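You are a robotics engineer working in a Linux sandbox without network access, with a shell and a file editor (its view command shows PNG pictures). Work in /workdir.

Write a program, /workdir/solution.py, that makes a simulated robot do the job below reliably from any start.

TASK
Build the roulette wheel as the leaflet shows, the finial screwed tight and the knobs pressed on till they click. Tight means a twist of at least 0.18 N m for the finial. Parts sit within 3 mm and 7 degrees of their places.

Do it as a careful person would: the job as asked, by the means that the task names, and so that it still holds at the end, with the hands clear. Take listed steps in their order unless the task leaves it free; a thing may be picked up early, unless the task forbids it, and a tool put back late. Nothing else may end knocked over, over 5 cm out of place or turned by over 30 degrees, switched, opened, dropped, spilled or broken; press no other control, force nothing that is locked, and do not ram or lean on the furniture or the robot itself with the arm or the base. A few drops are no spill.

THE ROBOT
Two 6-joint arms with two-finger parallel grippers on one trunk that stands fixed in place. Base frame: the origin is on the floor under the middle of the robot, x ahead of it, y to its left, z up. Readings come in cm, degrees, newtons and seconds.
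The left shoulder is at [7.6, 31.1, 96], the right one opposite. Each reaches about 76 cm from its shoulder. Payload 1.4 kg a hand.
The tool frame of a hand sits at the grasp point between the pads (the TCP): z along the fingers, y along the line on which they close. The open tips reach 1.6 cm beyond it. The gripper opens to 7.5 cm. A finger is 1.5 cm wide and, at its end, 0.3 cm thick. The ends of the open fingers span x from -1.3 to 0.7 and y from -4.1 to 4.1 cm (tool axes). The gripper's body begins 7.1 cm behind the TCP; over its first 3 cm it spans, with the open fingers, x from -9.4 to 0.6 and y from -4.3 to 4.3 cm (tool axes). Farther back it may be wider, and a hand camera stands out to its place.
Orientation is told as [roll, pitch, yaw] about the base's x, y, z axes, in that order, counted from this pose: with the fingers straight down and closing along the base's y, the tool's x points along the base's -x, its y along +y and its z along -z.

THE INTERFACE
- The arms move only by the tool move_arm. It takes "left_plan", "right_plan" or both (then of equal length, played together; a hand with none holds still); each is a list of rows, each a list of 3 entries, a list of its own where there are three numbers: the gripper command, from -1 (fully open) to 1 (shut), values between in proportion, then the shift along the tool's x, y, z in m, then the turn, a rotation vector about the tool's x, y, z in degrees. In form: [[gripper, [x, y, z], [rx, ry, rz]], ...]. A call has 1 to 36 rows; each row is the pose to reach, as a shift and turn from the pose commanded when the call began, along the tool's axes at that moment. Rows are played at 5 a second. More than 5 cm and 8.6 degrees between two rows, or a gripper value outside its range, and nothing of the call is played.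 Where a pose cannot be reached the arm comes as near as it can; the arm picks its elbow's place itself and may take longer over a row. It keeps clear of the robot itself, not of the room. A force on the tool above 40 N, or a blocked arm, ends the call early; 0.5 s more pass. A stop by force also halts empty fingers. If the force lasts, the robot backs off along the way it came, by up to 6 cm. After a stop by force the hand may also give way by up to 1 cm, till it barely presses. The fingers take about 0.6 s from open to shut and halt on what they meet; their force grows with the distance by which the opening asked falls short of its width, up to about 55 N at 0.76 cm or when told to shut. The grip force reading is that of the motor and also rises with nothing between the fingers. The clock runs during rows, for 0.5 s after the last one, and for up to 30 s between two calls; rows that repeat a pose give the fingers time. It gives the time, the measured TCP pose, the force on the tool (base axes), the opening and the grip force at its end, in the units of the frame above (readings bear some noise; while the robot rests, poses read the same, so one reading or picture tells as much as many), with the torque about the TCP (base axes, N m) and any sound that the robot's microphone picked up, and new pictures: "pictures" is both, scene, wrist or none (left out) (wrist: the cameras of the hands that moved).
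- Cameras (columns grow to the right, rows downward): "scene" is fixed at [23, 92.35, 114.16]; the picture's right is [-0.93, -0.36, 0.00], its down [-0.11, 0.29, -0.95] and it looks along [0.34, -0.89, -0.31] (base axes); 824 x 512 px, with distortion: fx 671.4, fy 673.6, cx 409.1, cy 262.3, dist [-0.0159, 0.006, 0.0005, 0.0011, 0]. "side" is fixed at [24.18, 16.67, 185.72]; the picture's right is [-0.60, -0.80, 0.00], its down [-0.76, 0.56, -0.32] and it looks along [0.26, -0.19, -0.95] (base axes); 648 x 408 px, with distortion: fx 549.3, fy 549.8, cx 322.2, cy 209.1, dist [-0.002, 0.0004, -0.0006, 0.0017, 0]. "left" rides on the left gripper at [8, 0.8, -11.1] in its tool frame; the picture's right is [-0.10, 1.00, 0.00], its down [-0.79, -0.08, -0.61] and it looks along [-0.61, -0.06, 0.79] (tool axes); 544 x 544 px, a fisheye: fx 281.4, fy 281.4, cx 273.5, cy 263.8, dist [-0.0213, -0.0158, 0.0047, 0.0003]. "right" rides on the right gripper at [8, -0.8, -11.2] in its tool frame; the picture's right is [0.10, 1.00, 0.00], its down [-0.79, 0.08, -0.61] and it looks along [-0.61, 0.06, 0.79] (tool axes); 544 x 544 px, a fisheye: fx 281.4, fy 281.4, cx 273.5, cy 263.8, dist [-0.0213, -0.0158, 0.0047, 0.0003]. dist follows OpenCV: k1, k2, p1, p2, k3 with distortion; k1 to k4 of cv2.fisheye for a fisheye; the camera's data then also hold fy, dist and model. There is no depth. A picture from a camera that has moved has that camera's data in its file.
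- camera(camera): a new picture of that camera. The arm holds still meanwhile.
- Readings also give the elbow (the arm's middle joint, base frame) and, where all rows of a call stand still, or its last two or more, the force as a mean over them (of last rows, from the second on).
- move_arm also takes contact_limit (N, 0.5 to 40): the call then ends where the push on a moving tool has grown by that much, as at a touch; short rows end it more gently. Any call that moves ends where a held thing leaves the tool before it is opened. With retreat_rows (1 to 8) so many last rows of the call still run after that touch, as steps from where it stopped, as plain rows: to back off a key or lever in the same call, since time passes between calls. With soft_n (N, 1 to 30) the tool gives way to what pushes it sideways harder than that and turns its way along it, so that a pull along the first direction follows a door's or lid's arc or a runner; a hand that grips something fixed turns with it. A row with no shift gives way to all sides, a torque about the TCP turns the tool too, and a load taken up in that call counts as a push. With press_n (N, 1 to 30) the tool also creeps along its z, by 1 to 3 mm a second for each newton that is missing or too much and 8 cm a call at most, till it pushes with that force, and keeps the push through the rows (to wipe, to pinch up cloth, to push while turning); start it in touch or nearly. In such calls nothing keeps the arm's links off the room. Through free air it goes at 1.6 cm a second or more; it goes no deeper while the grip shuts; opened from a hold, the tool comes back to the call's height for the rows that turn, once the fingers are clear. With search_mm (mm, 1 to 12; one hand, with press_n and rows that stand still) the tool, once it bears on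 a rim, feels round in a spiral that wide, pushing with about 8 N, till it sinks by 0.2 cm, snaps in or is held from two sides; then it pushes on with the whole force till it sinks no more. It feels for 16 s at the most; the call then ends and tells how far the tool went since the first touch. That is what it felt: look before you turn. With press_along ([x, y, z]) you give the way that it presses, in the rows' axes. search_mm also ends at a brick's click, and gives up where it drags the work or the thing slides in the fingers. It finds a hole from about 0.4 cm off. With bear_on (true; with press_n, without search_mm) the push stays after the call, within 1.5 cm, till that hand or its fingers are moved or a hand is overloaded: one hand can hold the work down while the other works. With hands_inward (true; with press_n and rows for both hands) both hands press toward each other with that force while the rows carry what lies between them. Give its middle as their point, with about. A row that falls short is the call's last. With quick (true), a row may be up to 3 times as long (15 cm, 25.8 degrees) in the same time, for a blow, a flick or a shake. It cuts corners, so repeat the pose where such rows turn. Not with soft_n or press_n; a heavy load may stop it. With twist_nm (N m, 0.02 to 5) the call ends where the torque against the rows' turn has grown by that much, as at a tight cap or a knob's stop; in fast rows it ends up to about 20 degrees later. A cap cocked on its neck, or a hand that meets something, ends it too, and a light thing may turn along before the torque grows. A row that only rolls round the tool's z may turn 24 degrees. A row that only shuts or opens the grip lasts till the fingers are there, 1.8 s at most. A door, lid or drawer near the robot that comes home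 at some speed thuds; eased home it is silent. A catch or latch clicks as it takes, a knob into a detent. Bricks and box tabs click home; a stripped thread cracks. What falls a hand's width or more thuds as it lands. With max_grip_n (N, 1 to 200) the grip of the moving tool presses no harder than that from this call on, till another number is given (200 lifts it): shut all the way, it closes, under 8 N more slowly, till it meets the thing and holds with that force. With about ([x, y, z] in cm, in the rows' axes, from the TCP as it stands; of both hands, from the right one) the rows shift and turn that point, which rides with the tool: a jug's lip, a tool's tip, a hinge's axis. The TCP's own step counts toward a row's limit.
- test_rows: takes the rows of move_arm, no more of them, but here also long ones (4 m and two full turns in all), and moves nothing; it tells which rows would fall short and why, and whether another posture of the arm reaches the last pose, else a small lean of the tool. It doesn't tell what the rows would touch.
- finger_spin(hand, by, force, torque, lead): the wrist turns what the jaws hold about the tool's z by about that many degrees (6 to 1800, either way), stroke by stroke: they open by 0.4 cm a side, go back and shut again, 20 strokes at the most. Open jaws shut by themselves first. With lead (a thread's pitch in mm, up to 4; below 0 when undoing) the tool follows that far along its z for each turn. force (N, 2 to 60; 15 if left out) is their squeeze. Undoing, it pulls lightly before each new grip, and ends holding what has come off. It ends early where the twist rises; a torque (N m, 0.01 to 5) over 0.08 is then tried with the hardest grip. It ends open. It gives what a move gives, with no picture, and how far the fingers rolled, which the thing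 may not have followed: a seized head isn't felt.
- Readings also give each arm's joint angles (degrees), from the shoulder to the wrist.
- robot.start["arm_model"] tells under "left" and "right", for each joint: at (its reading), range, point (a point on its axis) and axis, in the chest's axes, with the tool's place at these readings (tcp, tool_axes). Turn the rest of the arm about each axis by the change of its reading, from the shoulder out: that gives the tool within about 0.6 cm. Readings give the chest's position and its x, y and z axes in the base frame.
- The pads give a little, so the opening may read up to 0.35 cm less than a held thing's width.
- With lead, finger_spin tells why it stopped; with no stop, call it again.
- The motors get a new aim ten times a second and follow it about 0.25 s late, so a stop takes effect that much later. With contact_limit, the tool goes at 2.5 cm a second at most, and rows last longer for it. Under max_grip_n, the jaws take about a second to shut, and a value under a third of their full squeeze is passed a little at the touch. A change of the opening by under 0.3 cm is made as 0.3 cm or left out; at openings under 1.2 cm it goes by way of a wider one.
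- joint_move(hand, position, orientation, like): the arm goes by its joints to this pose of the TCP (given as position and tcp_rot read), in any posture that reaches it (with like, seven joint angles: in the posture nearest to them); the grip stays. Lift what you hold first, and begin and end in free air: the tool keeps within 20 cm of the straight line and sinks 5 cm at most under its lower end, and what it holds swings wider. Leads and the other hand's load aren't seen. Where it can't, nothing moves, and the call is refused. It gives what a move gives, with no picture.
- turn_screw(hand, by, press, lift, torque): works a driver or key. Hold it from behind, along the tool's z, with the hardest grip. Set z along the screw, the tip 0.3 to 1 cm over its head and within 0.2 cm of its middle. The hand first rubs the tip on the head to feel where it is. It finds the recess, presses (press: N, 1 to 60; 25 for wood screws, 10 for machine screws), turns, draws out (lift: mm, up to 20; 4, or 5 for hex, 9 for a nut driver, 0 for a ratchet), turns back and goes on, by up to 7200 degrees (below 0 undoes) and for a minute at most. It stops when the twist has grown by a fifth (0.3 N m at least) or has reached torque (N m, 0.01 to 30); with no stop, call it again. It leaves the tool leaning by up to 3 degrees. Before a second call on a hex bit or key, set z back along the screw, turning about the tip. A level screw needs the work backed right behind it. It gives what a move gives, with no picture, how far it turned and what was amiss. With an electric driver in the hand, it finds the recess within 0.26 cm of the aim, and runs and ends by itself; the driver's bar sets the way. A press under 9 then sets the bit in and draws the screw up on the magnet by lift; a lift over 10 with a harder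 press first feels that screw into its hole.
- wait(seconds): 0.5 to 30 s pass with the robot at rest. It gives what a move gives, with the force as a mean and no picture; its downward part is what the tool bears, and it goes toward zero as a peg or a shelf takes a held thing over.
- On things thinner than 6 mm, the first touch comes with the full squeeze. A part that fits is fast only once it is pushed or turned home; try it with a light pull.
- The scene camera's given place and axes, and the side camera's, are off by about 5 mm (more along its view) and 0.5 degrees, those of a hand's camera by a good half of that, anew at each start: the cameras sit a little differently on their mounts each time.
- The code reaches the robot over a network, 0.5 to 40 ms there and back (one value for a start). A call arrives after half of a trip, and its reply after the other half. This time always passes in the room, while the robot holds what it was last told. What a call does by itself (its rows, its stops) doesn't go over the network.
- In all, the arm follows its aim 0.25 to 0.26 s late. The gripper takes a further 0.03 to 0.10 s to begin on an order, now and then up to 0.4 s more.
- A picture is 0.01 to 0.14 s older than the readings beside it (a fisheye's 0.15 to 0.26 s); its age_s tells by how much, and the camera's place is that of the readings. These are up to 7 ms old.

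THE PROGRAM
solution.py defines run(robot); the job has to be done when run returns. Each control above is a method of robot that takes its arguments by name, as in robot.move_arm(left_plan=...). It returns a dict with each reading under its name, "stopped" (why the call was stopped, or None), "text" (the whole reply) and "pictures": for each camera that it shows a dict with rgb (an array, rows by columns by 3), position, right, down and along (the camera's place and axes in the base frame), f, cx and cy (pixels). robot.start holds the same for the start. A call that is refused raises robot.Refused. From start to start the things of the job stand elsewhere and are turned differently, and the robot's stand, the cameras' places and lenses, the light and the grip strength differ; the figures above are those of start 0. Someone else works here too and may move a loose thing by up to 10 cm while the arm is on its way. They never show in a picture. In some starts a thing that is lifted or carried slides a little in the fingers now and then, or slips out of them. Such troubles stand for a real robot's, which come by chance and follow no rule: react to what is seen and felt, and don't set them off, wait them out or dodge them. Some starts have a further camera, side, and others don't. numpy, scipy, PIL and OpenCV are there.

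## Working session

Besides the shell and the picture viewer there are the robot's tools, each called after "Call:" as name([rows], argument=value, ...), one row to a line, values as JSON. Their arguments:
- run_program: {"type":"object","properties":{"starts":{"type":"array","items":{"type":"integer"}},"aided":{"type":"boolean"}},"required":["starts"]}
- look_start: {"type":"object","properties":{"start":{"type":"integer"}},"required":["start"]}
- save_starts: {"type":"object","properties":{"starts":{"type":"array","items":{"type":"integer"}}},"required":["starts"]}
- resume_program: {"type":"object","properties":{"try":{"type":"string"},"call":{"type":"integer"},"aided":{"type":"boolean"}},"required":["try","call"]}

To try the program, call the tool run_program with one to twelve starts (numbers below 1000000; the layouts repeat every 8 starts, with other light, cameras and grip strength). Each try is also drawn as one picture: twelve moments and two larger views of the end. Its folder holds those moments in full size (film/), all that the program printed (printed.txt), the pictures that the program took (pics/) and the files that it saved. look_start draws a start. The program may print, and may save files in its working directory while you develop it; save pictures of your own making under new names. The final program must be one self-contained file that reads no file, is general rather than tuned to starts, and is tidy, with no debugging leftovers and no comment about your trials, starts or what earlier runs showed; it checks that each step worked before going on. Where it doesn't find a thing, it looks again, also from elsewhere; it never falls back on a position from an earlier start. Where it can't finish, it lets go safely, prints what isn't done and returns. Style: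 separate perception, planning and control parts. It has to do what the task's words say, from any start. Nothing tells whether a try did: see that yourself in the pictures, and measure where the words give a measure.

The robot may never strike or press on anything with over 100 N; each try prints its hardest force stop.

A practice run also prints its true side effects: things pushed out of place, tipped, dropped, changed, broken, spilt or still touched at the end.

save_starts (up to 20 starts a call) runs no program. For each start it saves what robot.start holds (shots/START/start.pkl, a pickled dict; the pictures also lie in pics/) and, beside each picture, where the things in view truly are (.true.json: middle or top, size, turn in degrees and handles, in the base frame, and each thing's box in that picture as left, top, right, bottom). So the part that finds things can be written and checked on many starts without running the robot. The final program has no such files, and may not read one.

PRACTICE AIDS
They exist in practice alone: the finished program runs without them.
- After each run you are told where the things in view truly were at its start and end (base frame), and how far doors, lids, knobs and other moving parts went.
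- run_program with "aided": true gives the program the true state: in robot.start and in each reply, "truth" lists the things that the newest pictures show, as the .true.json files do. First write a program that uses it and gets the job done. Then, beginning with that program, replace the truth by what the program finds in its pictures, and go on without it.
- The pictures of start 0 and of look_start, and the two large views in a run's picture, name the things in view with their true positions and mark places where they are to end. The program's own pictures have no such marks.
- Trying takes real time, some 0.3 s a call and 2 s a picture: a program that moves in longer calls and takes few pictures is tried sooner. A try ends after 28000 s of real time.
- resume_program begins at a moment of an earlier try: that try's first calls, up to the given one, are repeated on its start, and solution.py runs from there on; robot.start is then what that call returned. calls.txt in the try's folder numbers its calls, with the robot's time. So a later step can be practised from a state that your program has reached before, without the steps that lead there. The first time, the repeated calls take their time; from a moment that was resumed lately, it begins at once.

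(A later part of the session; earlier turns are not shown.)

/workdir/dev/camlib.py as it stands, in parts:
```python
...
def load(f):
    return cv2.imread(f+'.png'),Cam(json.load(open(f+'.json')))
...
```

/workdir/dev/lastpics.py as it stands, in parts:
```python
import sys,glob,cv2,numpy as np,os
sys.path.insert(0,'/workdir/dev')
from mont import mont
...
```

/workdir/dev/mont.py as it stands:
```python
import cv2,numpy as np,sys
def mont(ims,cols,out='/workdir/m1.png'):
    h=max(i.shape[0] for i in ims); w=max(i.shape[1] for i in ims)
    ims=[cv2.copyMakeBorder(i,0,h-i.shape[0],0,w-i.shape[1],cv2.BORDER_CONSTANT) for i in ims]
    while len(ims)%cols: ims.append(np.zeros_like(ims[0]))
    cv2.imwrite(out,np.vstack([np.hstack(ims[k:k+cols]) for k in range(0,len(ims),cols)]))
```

```bash
cd /workdir; cat src/80_fitter.py src/90_job.py
```

```text
class Fitter:
    """Takes parts and puts them down or into their seats, checking each step."""

    RUBS = ((0.1, 0.3, 1.0), (0.3, 0.5, 1.0), (0.5, 0.7, 1.0), (0.7, 0.2, 2.0), (0.3, 0.9, 3.0))
    PROBES = ((0.07, 0), (0.22, 0), (-0.1, 0), (0.07, 0.17), (0.07, -0.17))

    def __init__(self, cell):
        self.cell, self.world = cell, cell.world

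    def look(self, arm, *trackers, yaws=(0.0,)):
        """Takes a picture, and finds in it what the hand holds and the tracked things."""
        shot = arm.shoot()
        if arm.grip:
            if not arm.grip.update(shot.view(past_load=False)):
                raise Trouble(f"the {arm.grip.kind.name} sits askew in the fingers")
            shot.load = (arm.grip.kind.shape, arm.grip.pose)
        view = shot.view()
        for tracker in trackers:
            if not tracker.update(view, yaws):
                raise Missing(tracker.thing)
            tracker.thing.found_at(tracker.pose)
        return view

    def approach(self, grasp):
        """Brings the open hand round a loose part, looking as it comes down."""
        arm, part = grasp.arm, grasp.thing
        space = Space(self.world, arm, part, without=[part], margin=0)
        tracker = Tracker(self.world, part, spread(0.7, 0.3, (3 if part.fallen else 0.4) * DEG, 4 * DEG))
        if behind_plate(arm.model.eye(raised(grasp.pose, 3)), part.point):
            for pose in close_poses(Space(self.world, arm), part, 2):
                self.cell.go(arm, pose, OPEN)
                self.look(arm, tracker)
        self.cell.go(arm, space.highest(grasp.pose, 5), grasp.hold.opening)
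        if part.on:
            view = self.look(arm, Tracker(self.world, part.on, tracker.doubt))
            tracker = Tracker(self.world, part, spread(0.2, 0.15, 0.6 * DEG, 3 * DEG))
            if not tracker.update(view):
                raise Missing(part)
            part.found_at(tracker.pose)
        else:
            self.look(arm, tracker)
        if not tracker.sightings:
            raise Missing(part)
        arm.settle(space.highest(grasp.pose, min(part.kind.height - part.kind.tip_height, 2) + 0.5), 0.25, 0.4)
        self.look(arm, tracker)
        arm.settle(grasp.pose)
        self.look(arm, tracker)

    def take(self, grasp):
        """Closes the hand on a loose part and lifts it; a grip that is not as it should be is taken anew."""
        arm, part, kind, hold = grasp.arm, grasp.thing, grasp.thing.kind, grasp.hold
        for allowed in (0.3, 0.4, 0.6):
            self.approach(grasp)
            arm.set_grip(0)
            note("closed", kind.name, arm.gap, step_between(grasp.pose, arm.hand)[:3])
            gap_is_right = abs(arm.gap - kind.gap + kind.width - hold.width) < 0.3
            if gap_is_right and abs(arm.hand[2, 3] - grasp.pose[2, 3]) < allowed:
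                break
            arm.set_grip(hold.opening)
        else:
            self.cell.rise(arm, 3)
            raise Missing(part)
        held = inverse(arm.hand) @ part.pose
        held[1, 3] = 0
        self.world.things.remove(part)
        arm.grip = Grip(kind, hold.width, held, held, part)
        self.cell.rise(arm, 2)
        self.look(arm)

    def let_go(self, arm, thing):
        """Opens the hand, leaving a thing behind, and draws back a little."""
        opening, arm.grip = arm.grip.width + 1.4, None
        self.world.things.append(thing)
        arm.relax()
        arm.set_grip(opening)
        self.cell.rise(arm, min(thing.kind.height - thing.kind.tip_height, 2) + 1)

    @staticmethod
    def hand_for(grasp, place):
        """The hand's pose that has its part, as it truly sits in the fingers, at a place."""
        hold = inverse(grasp.arm.grip.pose)
        turn = wrapped(hand_yaw(grasp.hold.pose) - hand_yaw(hold))
        if grasp.thing.kind is A_DEFLECTOR and grasp.thing.on:
            turn = round(turn / math.pi) * math.pi
        return place @ upright((0, 0, 0), turn) @ hold

    def put(self, grasp):
        if grasp.thing.on is None:
            self.set_down(grasp)
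        else:
            self.seat(grasp)

    def set_down(self, grasp):
        """Puts the held part on the table."""
        arm, place = grasp.arm, grasp.thing
        self.cell.go(arm, raised(self.hand_for(grasp, place.pose), 2))
        arm.grip.update(arm.shoot().view(past_load=False))
        pose = self.hand_for(grasp, place.pose)
        arm.settle(raised(pose, 0.9), 0.2, 0.3)
        arm.feel(line_between(raised(pose, 0.9), raised(pose, -0.6), 0.17), 0, place.point)
        left_at = arm.hand @ arm.grip.pose
        note("set down", place.kind.name, step_between(place.pose, left_at)[:3], tilt_of(left_at) / DEG)
        if tilt_of(place.pose) < 1.5 * RIGHTS_ITSELF:
            left_at = upright(left_at[:3, 3] - (place.point[2] - self.world.height) * UP, yaw_of(left_at))
        self.let_go(arm, Thing(place.kind, left_at))

    def seat(self, grasp):
        """Lowers the held part into its seat, lets go, and sees that it sits there."""
        arm, seat, kind = grasp.arm, grasp.thing, grasp.thing.kind
        spins = np.array([0, -8, 8, -16, 16] if kind is A_KNOB else [0]) * DEG
        tracker = Tracker(self.world, seat.on, spread(0.5, 0.3, 0.4 * DEG, (4 if kind is A_KNOB else 2) * DEG))

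        def hand():
            mouth = tracker.pose @ raised(seat.place, kind.entry)
            return self.hand_for(grasp, upright(mouth[:3, 3] - kind.entry * UP, yaw_of(mouth)))

        self.cell.go(arm, Space(self.world, arm).highest(hand(), kind.entry + (3.3 if kind is A_DEFLECTOR else 2.2)))
        self.look(arm, tracker, yaws=spins)
        for ahead, aside in self.PROBES if kind is A_KNOB else [(0, 0)] * (3 if kind is A_DEFLECTOR else 1):
            arm.settle(raised(hand(), kind.entry + 0.7), 0.15, 0.3)
            self.look(arm, tracker, yaws=spins)
            pose = self.enter(arm, shifted(hand(), rot_z(hand_yaw(hand())) @ (ahead, aside, 0)), kind)
            if pose is not None:
                break
            tracker.doubt = tracker.doubt + spread(0.05, 0.05, 0.2 * DEG, (4 if kind is A_KNOB else 1) * DEG)
        else:
            raise Trouble(f"the {kind.name} does not go into its seat")
        if kind is A_KNOB:
            self.click_on(arm, pose, seat)
        elif kind is A_FINIAL:
            self.start_thread(arm, pose, seat)
        yaw = yaw_of(arm.hand @ arm.grip.pose) - yaw_of(seat.on.pose)
        part = Thing(kind, seat.place if kind is A_DEFLECTOR else upright(seat.place[:3, 3], yaw), seat.on)
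        self.let_go(arm, part)
        if kind is not A_KNOB:
            self.confirm(arm, part, tracker)

    def enter(self, arm, pose, kind):
        """Feels the held part down to a pose; where it stands on a rim or jams, it is rubbed round till it sinks.

        Gives the pose at which it went in, or None.
        """
        point, rubs = (pose @ arm.grip.pose)[:3, 3], list(self.RUBS[:{A_KNOB: 1, A_DEFLECTOR: 3}.get(kind)])
        arm.settle(raised(pose, kind.entry + 0.45), 0.1, 0.3)
        arm.feel(line_between(raised(pose, kind.entry + 0.45), raised(pose, kind.entry - 0.5), 0.12), 0, point)
        before = np.inf
        while (height := arm.hand[2, 3] - pose[2, 3]) > min(0.27, 0.45 * kind.entry):
            note("enter", kind.name, height, arm.hand[:2, 3] - pose[:2, 3], len(rubs))
            if height < kind.entry - 0.6:
                pose = shifted(pose, (arm.hand[:3, 3] - pose[:3, 3]) * (1, 1, 0))
            if height < min(before - 0.25, kind.entry - 0.3):
                arm.feel(line_between(raised(pose, height), raised(pose, max(height - 1.5, -0.1)), 0.17), 1.0, point)
            elif rubs:
                first, last, push = rubs.pop(0)
                arm.feel(spiral(raised(pose, height - 0.2), first, last), push, point)
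            elif height < min(0.5, 0.42 * kind.entry):
                break
            else:
                return None
            before = height
        note("entered", kind.name, height, arm.hand[:2, 3] - pose[:2, 3], len(rubs))
        return shifted(pose, (arm.hand[:3, 3] - pose[:3, 3]) * (1, 1, 0))

    def click_on(self, arm, pose, seat):
        """Presses the held knob on till it clicks, going with the rotor as that tips."""
        link, rotor = self.cell.link, seat.on.on
        strength, link.sounds = arm.model.strength(pose, seat.point), ""
        for force, share in zip((3, 6, 9, 13, 16, 19, 22, 25), (0, 0.45, 1, 1, 1, 1, 1, 1)):
            if "snap" not in link.sounds and force < strength + 3:
                tipped = rotor_tipped(rotor, seat.point, share * ROTOR_PLAY)
                arm.press(tipped @ pose, -min(force, strength) * tipped[:3, 2], carry(tipped, seat.point))
                note("press", force, strength, step_between(pose, arm.hand) / np.repeat([1, DEG], 3), link.sounds)
        arm.press(tipped @ pose, -3 * UP, seat.point)
        arm.press(pose, 0 * UP, seat.point)
        if "snap" not in link.sounds:
            raise Trouble("a knob does not click on")

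    def start_thread(self, arm, pose, seat):
        """Gives the finial its first part of a turn before it is let go."""
        space = Space(self.world, arm, seat)
        poses = [swung(raised(pose, -0.35), seat.point, -turn * DEG) for turn in range(6, 121, 6)]
        poses = list(itertools.takewhile(lambda pose: space.room(raised(pose, 0.35), 3.8, reserve=4 * DEG) > 0, poses))
        arm.play([arm.aim_for(pose) for pose in poses + poses[-1:] * 2])

    def confirm(self, arm, part, tracker):
        """Sees that a part that has been let go sits in its seat; if that is in doubt, it has to be sought."""
        view = arm.shoot().view()
        tracker.doubt = tracker.doubt + spread(0.1, 0.1, 0.3 * DEG, 0.5 * DEG)
        tracker.update(view)
        expected = tracker.pose @ part.place
        match = locate(view, part.kind.shape, expected, spread(0.1, 0.3, 3 * DEG, 3 * DEG), self.world.blockers(part))
        step = step_between(expected, match.pose)
        note("confirm", part.kind.name, match.score, match.share, step / np.repeat([1, DEG], 3))
        if match.score < 0.65 or length(step[:3]) > 0.5 or length(step[3:5]) > 7 * DEG:
            self.world.things.remove(part)
            raise Missing(Thing(part.kind, part.pose), "does not seem to sit in its seat")
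class Job:
    """Builds the wheel in the leaflet's order, and picks up the thread again after a setback."""

    MOST_SETBACKS, MOST_SHIFTS = 20, 10

    def __init__(self, robot):
        self.cell = Cell(robot)
        self.world, self.arms = self.cell.world, self.cell.arms
        self.fitter = Fitter(self.cell)
        self.turner, self.seeker = Turner(self.cell, self.fitter), Seeker(self.cell)
        self.setbacks = self.shifts = 0
        self.surveyed = self.cross_seen = False

    def build(self):
        trouble = None
        while self.world.still_to_fit() or not self.world.finial_tight:
            mark(self)
            try:
                if trouble:
                    trouble, cause = None, trouble
                    self.recover(cause)
                self.advance()
            except Trouble as new:
                note("TROUBLE", new, where())
                trouble, self.setbacks = new, self.setbacks + 1
                if self.setbacks > self.MOST_SETBACKS:
                    raise

    def advance(self):
        """Does the next piece of work."""
        kind = (self.world.still_to_fit() + [A_KNOB])[0]
        holder = next((arm for arm in self.arms if arm.grip), None)
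        if not self.surveyed:
            self.cell.survey()
            self.surveyed = True
        elif holder:
            self.finish_carry(holder)
        elif kind is not A_DEFLECTOR and not middle_is_handy(self.world, self.arms) and self.draw_bowl_in():
            pass
        elif kind is A_KNOB and not self.world.finial_tight:
            self.screw()
        elif kind is not A_KNOB or self.present_pin():
            self.fetch(kind)

    def fetch(self, kind):
        """Takes a loose part toward its seat, unless the bowl has to be moved or the part stood up first."""
        loose = self.world.loose(kind)
        if not loose:
            return self.seeker.search_table(kind)
        plan = plan_carry(self.world, self.arms, kind, 0.5)
        if kind is A_DEFLECTOR and plan.cost > FAIR_COST and any(part.on for part in loose) and self.turn_slots_near():
            return
        if not plan.take:
            plan = cheapest(plan_righting(self.world, self.arms, part) for part in loose if part.fallen)
        if not plan.take:
            plan = plan_carry(self.world, self.arms, kind, -0.05)
        if not plan.take:
            return self.make_room(loose[0])
        note("PLAN", kind.name, plan.take.arm.side, "%.1f" % plan.cost, "lean %.0f yaws %.0f %.0f" % (hand_lean(plan.take.pose) / DEG, hand_yaw(plan.take.pose) / DEG, hand_yaw(plan.put.pose) / DEG), plan.take.thing.point[:2], plan.put.thing.point)
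        self.attempt(self.fitter.take, plan.take)
        self.attempt(self.fitter.put, plan.put)

    def attempt(self, action, grasp):
        """Takes or puts a part; a pose of the hand at which that fails is shunned from then on."""
        try:
            action(grasp)
        except Trouble:
            self.world.failed_poses.append(grasp.pose)
            raise

    def finish_carry(self, arm):
        """Brings a part that is already in a hand to a seat, or else back to where it can be gripped anew."""
        grip, tries = arm.grip, arm.grip.setbacks
        grip.setbacks += 1
        seats = self.world.open_seats(grip.kind) if tries < 2 and not grip.home.fallen else []
        places = bare_places(self.world, grip.home, [arm], arm.hand[:3, 3], 12)
        for choice in (seats, [grip.home] if grip.home.on and tries < 3 else [], places[tries % 3::3], [grip.home]):
            grasp = plan_put(self.world, arm, choice)
            if grasp:
                return self.attempt(self.fitter.put, grasp)
        raise Trouble(f"there is no place to put the {grip.kind.name}")

    def shift_bowl(self, awkwardness, turns):
        shift = plan_shift(self.world, self.arms, awkwardness, turns) if self.shifts < self.MOST_SHIFTS else None
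        if shift:
            self.shifts += 1
            self.turner.shift_bowl(shift)
        return shift is not None

    def turn_slots_near(self):
        part = self.world.loose(A_DEFLECTOR)[0]
        arm = min(self.arms, key=lambda arm: length(part.root.point - arm.model.base))
        return self.shift_bowl(slots_awkwardness(arm, self.world.open_seats(A_DEFLECTOR)), np.arange(-60, 61, 15) * DEG)

    def worker(self):
        """The arm that is nearer to the bowl and to the knobs."""
        points = [knob.point for knob in self.world.loose(A_KNOB)] + [self.world.bowl.point] * 4
        return min(self.arms, key=lambda arm: length(np.mean(points, axis=0) - arm.model.base))

    def draw_bowl_in(self):
        return self.shift_bowl(middle_awkwardness(self.worker()), np.array([0, -15, 15]) * DEG)

    def make_room(self, part):
        """Slides the bowl away from a part that cannot be taken as it lies close beside it."""
        beside = 15 < apart(part.pose, self.world.bowl.pose) < 24
        if not (beside and self.shift_bowl(crowding(part, self.worker()), np.array([0, -15, 15]) * DEG)):
            raise Missing(part, "is where no arm can take it from")

    def screw(self):
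        finial, self.cross_seen = self.world.fitted(A_FINIAL)[0], False
        if finial.place[2, 3] > FINIAL_TIGHT + 0.01:
            self.turner.run_down(finial)
        elif self.turner.tries < 2 or not self.draw_bowl_in():
            self.turner.tighten(finial)

    def present_pin(self):
        """Gives True once the cross has been seen with an empty pin where a hand can press hard enough."""
        if not self.cross_seen:
            self.turner.find_cross()
            self.cross_seen = True
        angle = plan_spin(self.world, self.arms)
        if angle:
            self.cross_seen = False
            self.turner.spin(self.world.fitted(A_FINIAL)[0], angle)
        return not angle

    def back_off(self):
        """Takes both hands off the work; a part that is held stays held."""
        for arm in sorted(self.arms, key=lambda arm: -arm.hand[2, 3]):
            if not arm.parked:
                self.cell.get_clear(arm)

    def recover(self, trouble):
        """Brings what is known up to date after a setback."""
        self.back_off()
        self.cross_seen = False
        if not isinstance(trouble, Missing):
            return
        thing = trouble.thing
        if thing.root is self.world.bowl:
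            self.cell.seek_bowl()
        elif thing.kind is A_TRAY:
            self.seeker.take_stock()
        else:
            self.world.things = [other for other in self.world.things if other is not thing]
            self.seeker.find(thing.kind, thing.point)

    def stand_down(self):
        """Puts down what is held and takes the hands clear."""
        for arm in self.arms:
            for _ in range(2):
                try:
                    if arm.grip:
                        arm.grip.setbacks = 2
                        self.finish_carry(arm)
                    self.cell.park(arm)
                except Trouble:
                    with suppress(Trouble):
                        self.back_off()

    def left_undone(self):
        undone = [kind.name for kind in self.world.still_to_fit()]
        return undone + ["tightening the finial"] * (not self.world.finial_tight)


def run(robot):
    job = Job(robot)
    try:
        job.build()
    except Trouble as trouble:
        print(f"Stopped, as {trouble}. Not done: {', '.join(job.left_undone())}.")
    else:
        print("The wheel is built.")
    finally:
        job.stand_down()
```

```bash
cd /workdir; cat > dev/seq.py <<'EOF'
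import sys,glob,json,os,numpy as np,itertools
for d in sys.argv[1:]:
    fs=sorted(glob.glob('/workdir/runs/%s/pics/*.json'%d),key=lambda f:int(os.path.basename(f).split('_')[0]))
    rows=[]
    for f in fs:
        n,cam=os.path.basename(f)[:-5].split('_')
        if cam not in('left','right'): continue
        j=json.load(open(f)); s=1 if cam=='left' else -1
        C=np.array([j['right'],j['down'],j['along']]).T
        T=np.array([[-0.1*s,1,0],[-0.79,-0.08*s,-0.61],[-0.61,-0.06*s,0.79]]).T
        R=C@np.linalg.inv(T); p=np.array(j['position'])-R@np.array([8,0.8*s,-11.15])
        rows.append((int(n),cam[0],p))
    groups=[]
    for r in rows:
        if groups and groups[-1][-1][1]==r[1] and np.linalg.norm(groups[-1][-1][2][:2]-r[2][:2])<2.5: groups[-1].append(r)
        else: groups.append([r])
    print(d,len(rows))
    print(' '.join('%d%s(%.0f,%.0f,%.0f)x%d'%(g[0][0],g[0][1],*g[-1][2][:2],min(r[2][2] for r in g),len(g)) if len(g)>1 else '.' for g in groups))
EOF
python dev/seq.py 065_start286 065_start287 066_start28{8,9} 066_start29{0..5}
```

```text
065_start286 172
. . . . . . . . . . . . . . . . . . . . . 85r(37,-12,92)x2 . 97r(59,-33,78)x4 115r(55,-3,81)x3 129r(54,-26,78)x4 144r(40,-3,82)x3 160r(56,-30,78)x4 174r(39,13,82)x3 189r(51,-22,78)x4 203r(48,-6,82)x3 217r(55,-20,78)x4 232r(36,5,82)x3 . . 260r(57,-23,78)x4 270r(50,5,81)x3 284r(60,-27,78)x4 297r(34,2,81)x3 310r(62,-31,78)x4 326r(42,7,81)x3 344l(22,11,76)x4 355l(44,-5,79)x3 374r(71,-15,82)x4 384r(43,-5,87)x3 401r(27,16,77)x4 414r(44,-4,86)x3 436l(34,29,76)x4 447l(43,-5,88)x3 . . 468r(20,3,76)x4 483r(44,-4,88)x8 . 631r(44,-4,87)x3 . 663r(25,19,76)x4 675r(40,-4,88)x2 697l(22,34,76)x4 . 716r(27,8,76)x4 727r(44,-9,88)x2 747r(44,-4,87)x3 . 764l(19,16,76)x4 . 783r(27,8,76)x4 799r(40,-7,88)x2 821l(18,20,76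)x4 . 840r(27,8,76)x4 851r(47,-8,88)x2
065_start287 155
. . . . . . . . . . . . . . . . . . . . . . . . 97r(22,-67,78)x4 109r(45,-31,81)x3 125r(21,-62,78)x4 137r(26,-39,81)x3 151r(20,-57,78)x4 162r(26,-22,81)x3 176r(27,-66,78)x4 187r(42,-39,81)x3 200r(26,-61,78)x4 213r(42,-24,81)x3 229r(25,-56,78)x4 239r(33,-42,81)x3 254r(25,-52,78)x4 264r(34,-20,81)x3 . . 290r(20,-53,78)x4 301r(24,-24,81)x3 314r(24,-3,79)x2 320r(19,-9,76)x4 331r(33,-32,78)x3 344r(43,-59,82)x4 355r(33,-32,87)x3 369r(29,-8,77)x4 379r(33,-32,86)x3 395r(40,-7,76)x4 405r(33,-32,89)x3 419r(23,5,81)x2 426r(18,-1,76)x4 436r(33,-32,88)x8 . 578r(33,-31,87)x3 . 610r(39,3,76)x4 620r(37,-30,88)x2 639r(31,4,76)x4 649r(34,-36,88)x2 668r(32,8,76)x4 679r(31,-27,88)x2 698r(26,-3,76)x4 708r(29,-33,88)x2
066_start288 174
. . . . . . . . . . . . . . . . . . . . . . . . 95r(49,-20,78)x4 109r(59,-6,82)x3 126r(54,-20,78)x4 141r(48,4,82)x3 159r(49,-24,78)x4 172r(51,-3,81)x3 . . 202r(54,-24,78)x4 217r(42,6,82)x3 231r(49,-33,78)x4 242r(40,-2,81)x3 . . 270r(54,-33,78)x4 282r(46,9,82)x3 297r(49,-29,78)x4 308r(41,4,82)x3 . . . . 347r(53,-29,78)x4 359r(40,2,82)x3 . . 388l(49,28,76)x4 398l(52,5,79)x3 416r(67,-23,82)x4 427r(51,5,88)x3 446l(42,28,77)x4 457l(51,5,86)x3 471l(64,27,76)x4 483l(51,6,88)x3 . . 509l(46,34,76)x4 520l(51,9,88)x8 . 665l(50,9,87)x3 . 703l(48,38,76)x4 714l(46,9,88)x2 731l(55,36,76)x4 747l(51,13,88)x2 767l(51,8,88)x3 . 782l(57,44,76)x4 792l(46,11,88)x2 811l(50,9,87)x3 . 828l(69,39,76)x4 838l(46,41,76)x5 857l(46,11,88)x2
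066_start289 191
. . . . . . . . . . . . . . . . . . . . . 85r(37,-12,92)x2 . 97r(60,-29,78)x4 110r(55,-4,81)x3 124r(54,-22,78)x4 135r(40,-3,82)x3 149r(57,-26,78)x4 161r(39,12,82)x3 177r(57,-19,78)x7 199r(47,-7,82)x3 214r(60,-22,78)x7 241r(36,5,82)x3 . . 271r(62,-33,78)x4 281r(33,4,82)x3 296r(63,-26,78)x4 311r(40,8,82)x3 . . 340r(66,-29,78)x4 351r(37,6,81)x3 . . 373r(18,13,76)x4 383r(40,-4,79)x3 400r(70,-11,82)x4 410r(39,-4,87)x3 426r(27,15,77)x4 439r(40,-3,86)x3 455l(33,22,76)x4 466l(40,-4,88)x3 480r(23,8,76)x4 491r(40,-4,88)x8 . 633r(40,-3,87)x3 . 664l(32,35,76)x4 675l(35,-4,88)x2 695l(26,30,78)x2 . . . . . . . 724l(26,41,80)x2 . . 738l(20,17,76)x4 . 758r(26,10,76)x4 768r(40,-8,88)x2 787l(20,37,76)x4 797l(43,27,76)x5 816l(40,0,88)x2 . . 841l(18,20,76)x4 . 860r(26,10,76)x4 872r(45,-4,88)x2
066_start290 153
. . . . . . . . . . . . . . . . . . . . . . . . 97r(21,-64,78)x4 109r(23,-30,81)x3 124r(21,-60,78)x4 135r(45,-30,81)x3 150r(25,-65,78)x4 161r(26,-38,81)x3 175r(22,-55,78)x4 187r(26,-22,81)x3 201r(26,-61,78)x4 212r(42,-23,81)x3 225r(23,-50,78)x4 236r(42,-38,81)x3 250r(27,-56,78)x4 261r(34,-42,81)x3 275r(28,-51,78)x4 286r(34,-19,81)x3 . . 307r(18,-7,76)x4 317r(34,-31,79)x3 331r(42,-60,82)x4 343r(34,-30,87)x3 356r(28,-8,77)x4 367r(34,-30,86)x3 384r(43,-7,76)x4 395r(34,-30,88)x3 . . 415r(18,1,77)x4 425r(34,-31,88)x8 . 566r(34,-30,87)x3 . 597r(27,-12,76)x4 608r(38,-28,88)x2 627r(41,8,76)x4 640r(37,-34,88)x2 658r(24,9,76)x4 669r(31,-27,88)x2 688r(22,-1,76)x4 698r(31,-33,88)x2
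066_start291 151
. . . . . . . . . . . . . . . . . . . . . . . . 97r(22,-65,78)x4 109r(44,-31,81)x3 125r(22,-60,78)x4 137r(25,-39,81)x3 151r(21,-56,78)x4 162r(25,-23,81)x3 177r(27,-64,78)x4 188r(40,-23,81)x3 203r(21,-51,78)x4 214r(41,-38,81)x3 228r(27,-60,78)x4 239r(33,-42,81)x3 253r(26,-55,78)x4 264r(32,-20,81)x3 . . 293r(25,-51,78)x4 303r(24,-26,81)x3 316r(23,-6,76)x4 327r(33,-32,79)x3 341r(43,-60,82)x4 352r(33,-32,87)x3 365r(29,-7,77)x4 375r(33,-32,86)x3 391r(42,-6,76)x4 403r(33,-32,88)x3 415r(22,1,76)x4 426r(33,-32,87)x8 . 567r(33,-31,87)x3 . 608r(34,-5,76)x4 620r(28,-34,88)x2 638r(27,0,76)x4 650r(30,-28,88)x2 669r(41,9,76)x4 681r(35,-36,88)x2 699r(47,5,75)x4 715r(37,-30,88)x2
066_start292 164
. . . . . . . . . . . . . . . . . . . . . . . . 97r(60,-35,77)x4 110r(56,2,81)x3 130r(57,-32,77)x4 143r(46,13,81)x3 165r(53,-29,77)x4 178r(38,-5,81)x3 193r(57,-25,78)x4 209r(53,-6,81)x3 222r(50,-26,77)x4 234r(45,-9,81)x3 249r(53,-22,77)x4 262r(35,2,81)x3 279r(60,-28,78)x4 291r(38,10,81)x3 . . 321r(63,-31,77)x4 331r(40,7,81)x3 346r(23,9,76)x4 358r(42,-4,79)x3 372r(72,-15,82)x4 382r(42,-5,86)x3 396r(26,15,77)x4 407r(42,-4,86)x3 423l(33,23,76)x4 434l(42,-4,88)x3 . . 455r(19,6,76)x4 465r(42,-5,88)x8 . 609r(42,-4,87)x3 . 651l(27,32,76)x4 661l(40,0,88)x2 681l(24,35,76)x4 691l(38,-6,88)x2 711l(21,31,76)x4 . 730r(27,10,76)x4 742r(44,-9,87)x2 762r(42,-5,87)x3 . . . 783r(18,15,76)x4 797r(38,-7,88)x2
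066_start293 155
. . . . . . . . . . . . . . . . . . . . . . . . 96r(21,-64,78)x4 108r(44,-31,81)x3 125r(22,-59,78)x4 136r(25,-22,81)x3 150r(26,-65,78)x4 161r(24,-39,81)x3 174r(27,-60,78)x4 185r(40,-38,81)x3 199r(23,-54,78)x4 209r(40,-23,81)x3 225r(28,-56,78)x4 236r(33,-19,81)x3 249r(24,-50,78)x4 260r(32,-41,81)x3 . . 285r(29,-51,78)x4 296r(25,-23,81)x3 309r(24,-5,76)x4 319r(32,-32,78)x3 333r(43,-59,82)x4 344r(32,-32,87)x3 358r(29,-12,77)x4 369r(32,-32,86)x3 385r(45,-7,76)x4 396r(32,-32,88)x3 408r(20,-11,76)x4 419r(32,-32,88)x8 . 562r(32,-31,87)x3 . . 597r(31,-3,76)x4 608r(29,-28,88)x2 626r(25,1,76)x4 637r(36,-29,88)x2 655r(44,7,76)x4 666r(34,-36,88)x3 . . 696r(18,-5,76)x4 707r(29,-34,88)x2
066_start294 187
. . . . . . . . . . . . . . . . . . . . . 86r(37,-12,92)x2 . 97r(59,-33,78)x4 111r(55,-3,82)x3 128r(54,-26,78)x4 139r(40,-3,82)x3 154r(56,-30,78)x4 165r(39,13,82)x3 178r(51,-22,78)x4 189r(48,-6,82)x3 206r(55,-19,78)x4 219r(36,5,81)x3 . . 246r(57,-23,78)x4 257r(50,5,82)x3 275r(60,-27,78)x4 286r(34,3,82)x3 301r(62,-31,78)x4 313r(41,7,82)x3 326r(22,12,76)x4 337r(44,-4,79)x3 352r(71,-15,82)x4 364r(43,-5,87)x3 380r(27,15,77)x4 391r(44,-4,86)x3 407l(35,29,76)x4 418l(43,-5,88)x3 . . 440r(20,3,76)x4 455r(44,-4,88)x8 . 599r(43,-4,87)x3 . 631r(25,19,77)x4 641r(39,-4,88)x2 661l(22,34,76)x4 . 681r(27,8,76)x4 691r(44,-9,88)x2 711l(19,16,76)x4 . . 736l(39,21,76)x4 746l(44,-0,88)x2 765r(44,-4,87)x3 . 784l(25,15,80)x2 790l(18,20,76)x4 . . . . . . . . . . . . . 850r(32,10,76)x4 861r(40,-7,88)x2
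066_start295 163
. . . . . . . . . . . . . . . . . . . . . . . . . . . . . . . . . . 134r(22,-66,78)x4 145r(45,-32,81)x3 162r(21,-62,78)x4 173r(23,-30,81)x3 189r(21,-57,78)x4 200r(26,-22,81)x3 214r(27,-66,78)x4 225r(26,-39,81)x3 239r(26,-61,78)x4 251r(42,-23,81)x3 264r(25,-56,78)x4 276r(41,-39,81)x3 289r(25,-51,78)x4 299r(33,-42,82)x3 312r(20,-52,78)x4 323r(34,-19,81)x3 335r(23,-3,79)x2 342r(19,-9,76)x4 352r(34,-31,79)x3 366r(43,-60,82)x4 377r(34,-31,87)x3 396r(29,-7,77)x4 408r(34,-31,86)x3 423r(40,-7,76)x4 435r(34,-31,88)x3 448r(23,6,81)x2 454r(18,-0,76)x4 465r(34,-31,88)x8 . 609r(34,-30,87)x3 . 656r(39,3,76)x4 666r(29,-31,88)x2 685r(31,4,76)x4 696r(34,-26,88)x2 718r(32,8,76)x4 729r(33,-35,88)x2 748r(26,-3,76)x4 758r(38,-31,88)x2
```

```bash
cd /workdir; cat > dev/span.py <<'EOF'
import sys,glob,cv2,os
sys.path.insert(0,'/workdir/dev')
from mont import mont
d,a,b,out=sys.argv[1],int(sys.argv[2]),int(sys.argv[3]),sys.argv[4]
ims=[]
for f in sorted(glob.glob('/workdir/runs/%s/pics/*.png'%d),key=lambda f:int(os.path.basename(f).split('_')[0])):
    n=int(os.path.basename(f).split('_')[0])
    if a<=n<=b:
        im=cv2.imread(f)
        im=cv2.resize(im[20:380,92:452] if im.shape[0]==544 else im,(280,280))
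        cv2.putText(im,os.path.basename(f)[:-4],(5,18),0,0.55,(0,255,255),2); ims.append(im)
mont(ims,5,'/workdir/'+out)
EOF
python dev/span.py 066_start289 664 797 m1.png; python dev/span.py 066_start294 780 870 m2.png
```

```text
(no output)
```

View /workdir/m1.png

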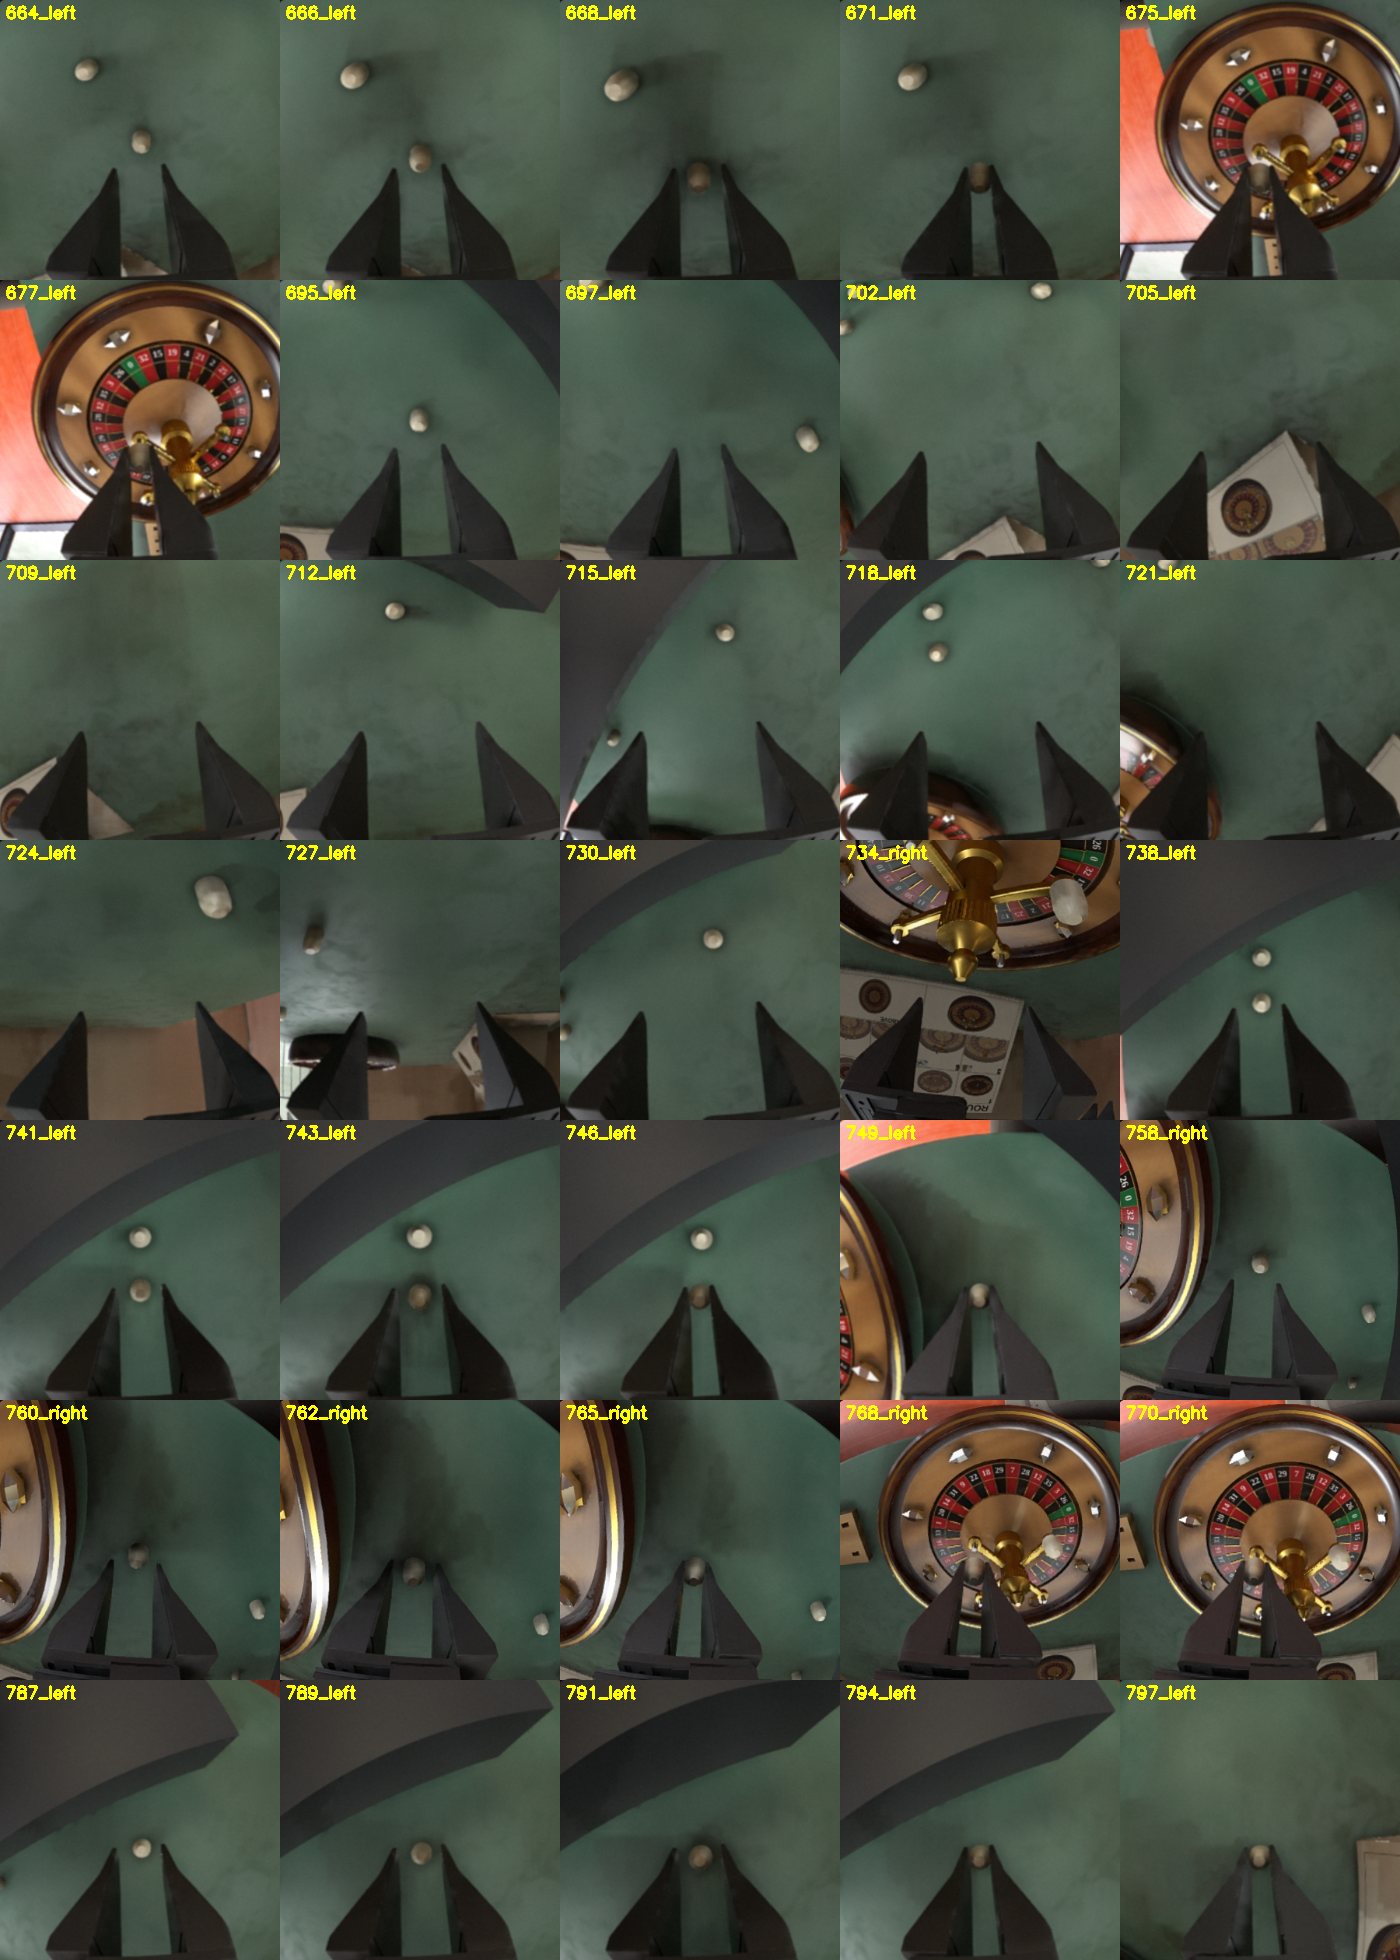

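View /workdir/m2.png

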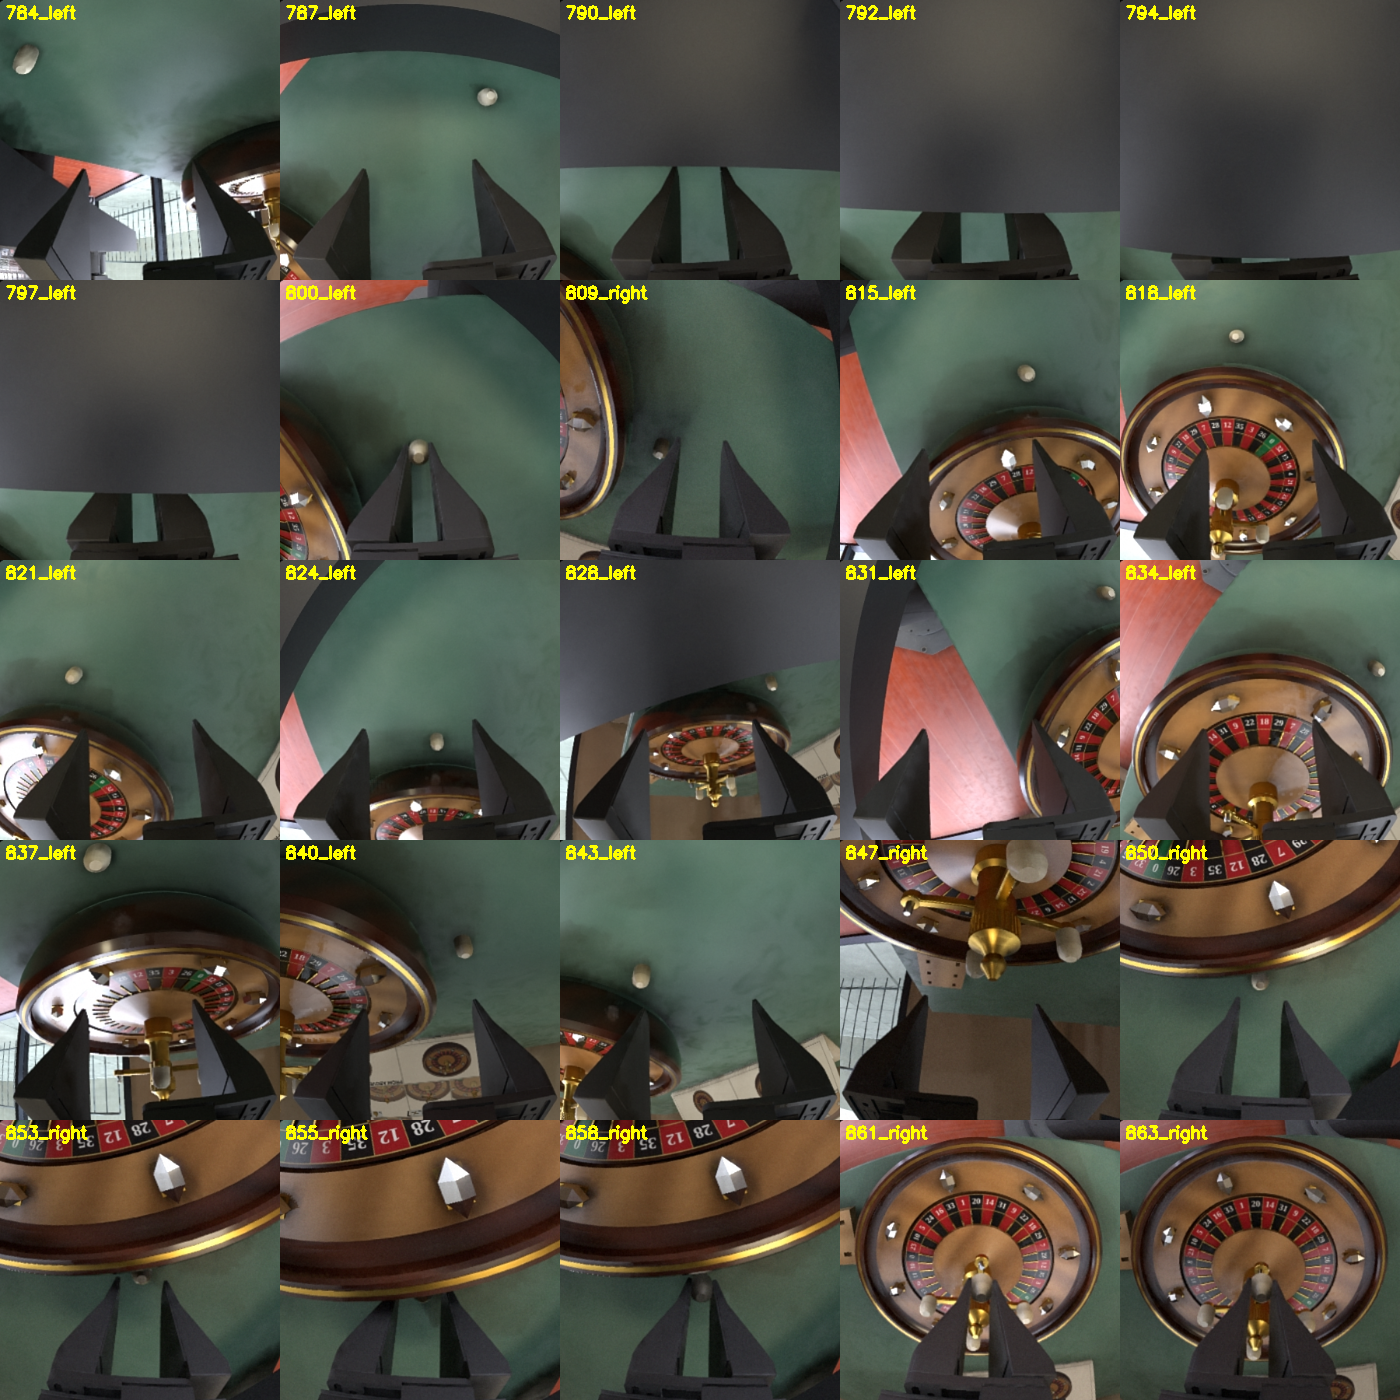

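```bash
cd /workdir; python dev/span.py 066_start289 177 245 m1.png; python - <<'EOF'
import sys,glob,cv2,os,numpy as np
sys.path.insert(0,'/workdir/dev')
from mont import mont
ims=[]
for s in (288,289,291,295):
    d='/workdir/runs/066_start%d'%s
    f=sorted(glob.glob(d+'/pics/*.png'),key=lambda f:int(os.path.basename(f).split('_')[0]))[-1]
    a=cv2.resize(cv2.imread(f)[:340,100:440],(400,400)); cv2.putText(a,str(s),(5,20),0,0.7,(0,255,255),2)
    ims.append(a)
for s in (288,289,291,295):
    ims.append(cv2.imread('/workdir/runs/066_start%d/film.png'%s)[600:1000,760:1160])
mont(ims,4,'/workdir/m2.png')
EOF
grep -n "note(\|mark(\|open(\|pickle\|imwrite\|truth\|start [0-9]" solution.py | head; python -m py_compile solution.py && echo ok; grep -n "^import\|^from" solution.py
```

```text
ok
6:import itertools
7:import math
8:import re
9:from contextlib import suppress
10:from dataclasses import dataclass, field
11:from functools import cached_property, lru_cache, partial
13:import cv2
14:import numpy as np
15:from scipy.optimize import linear_sum_assignment
16:from scipy.spatial import ConvexHull
17:from scipy.spatial.transform import Rotation
```

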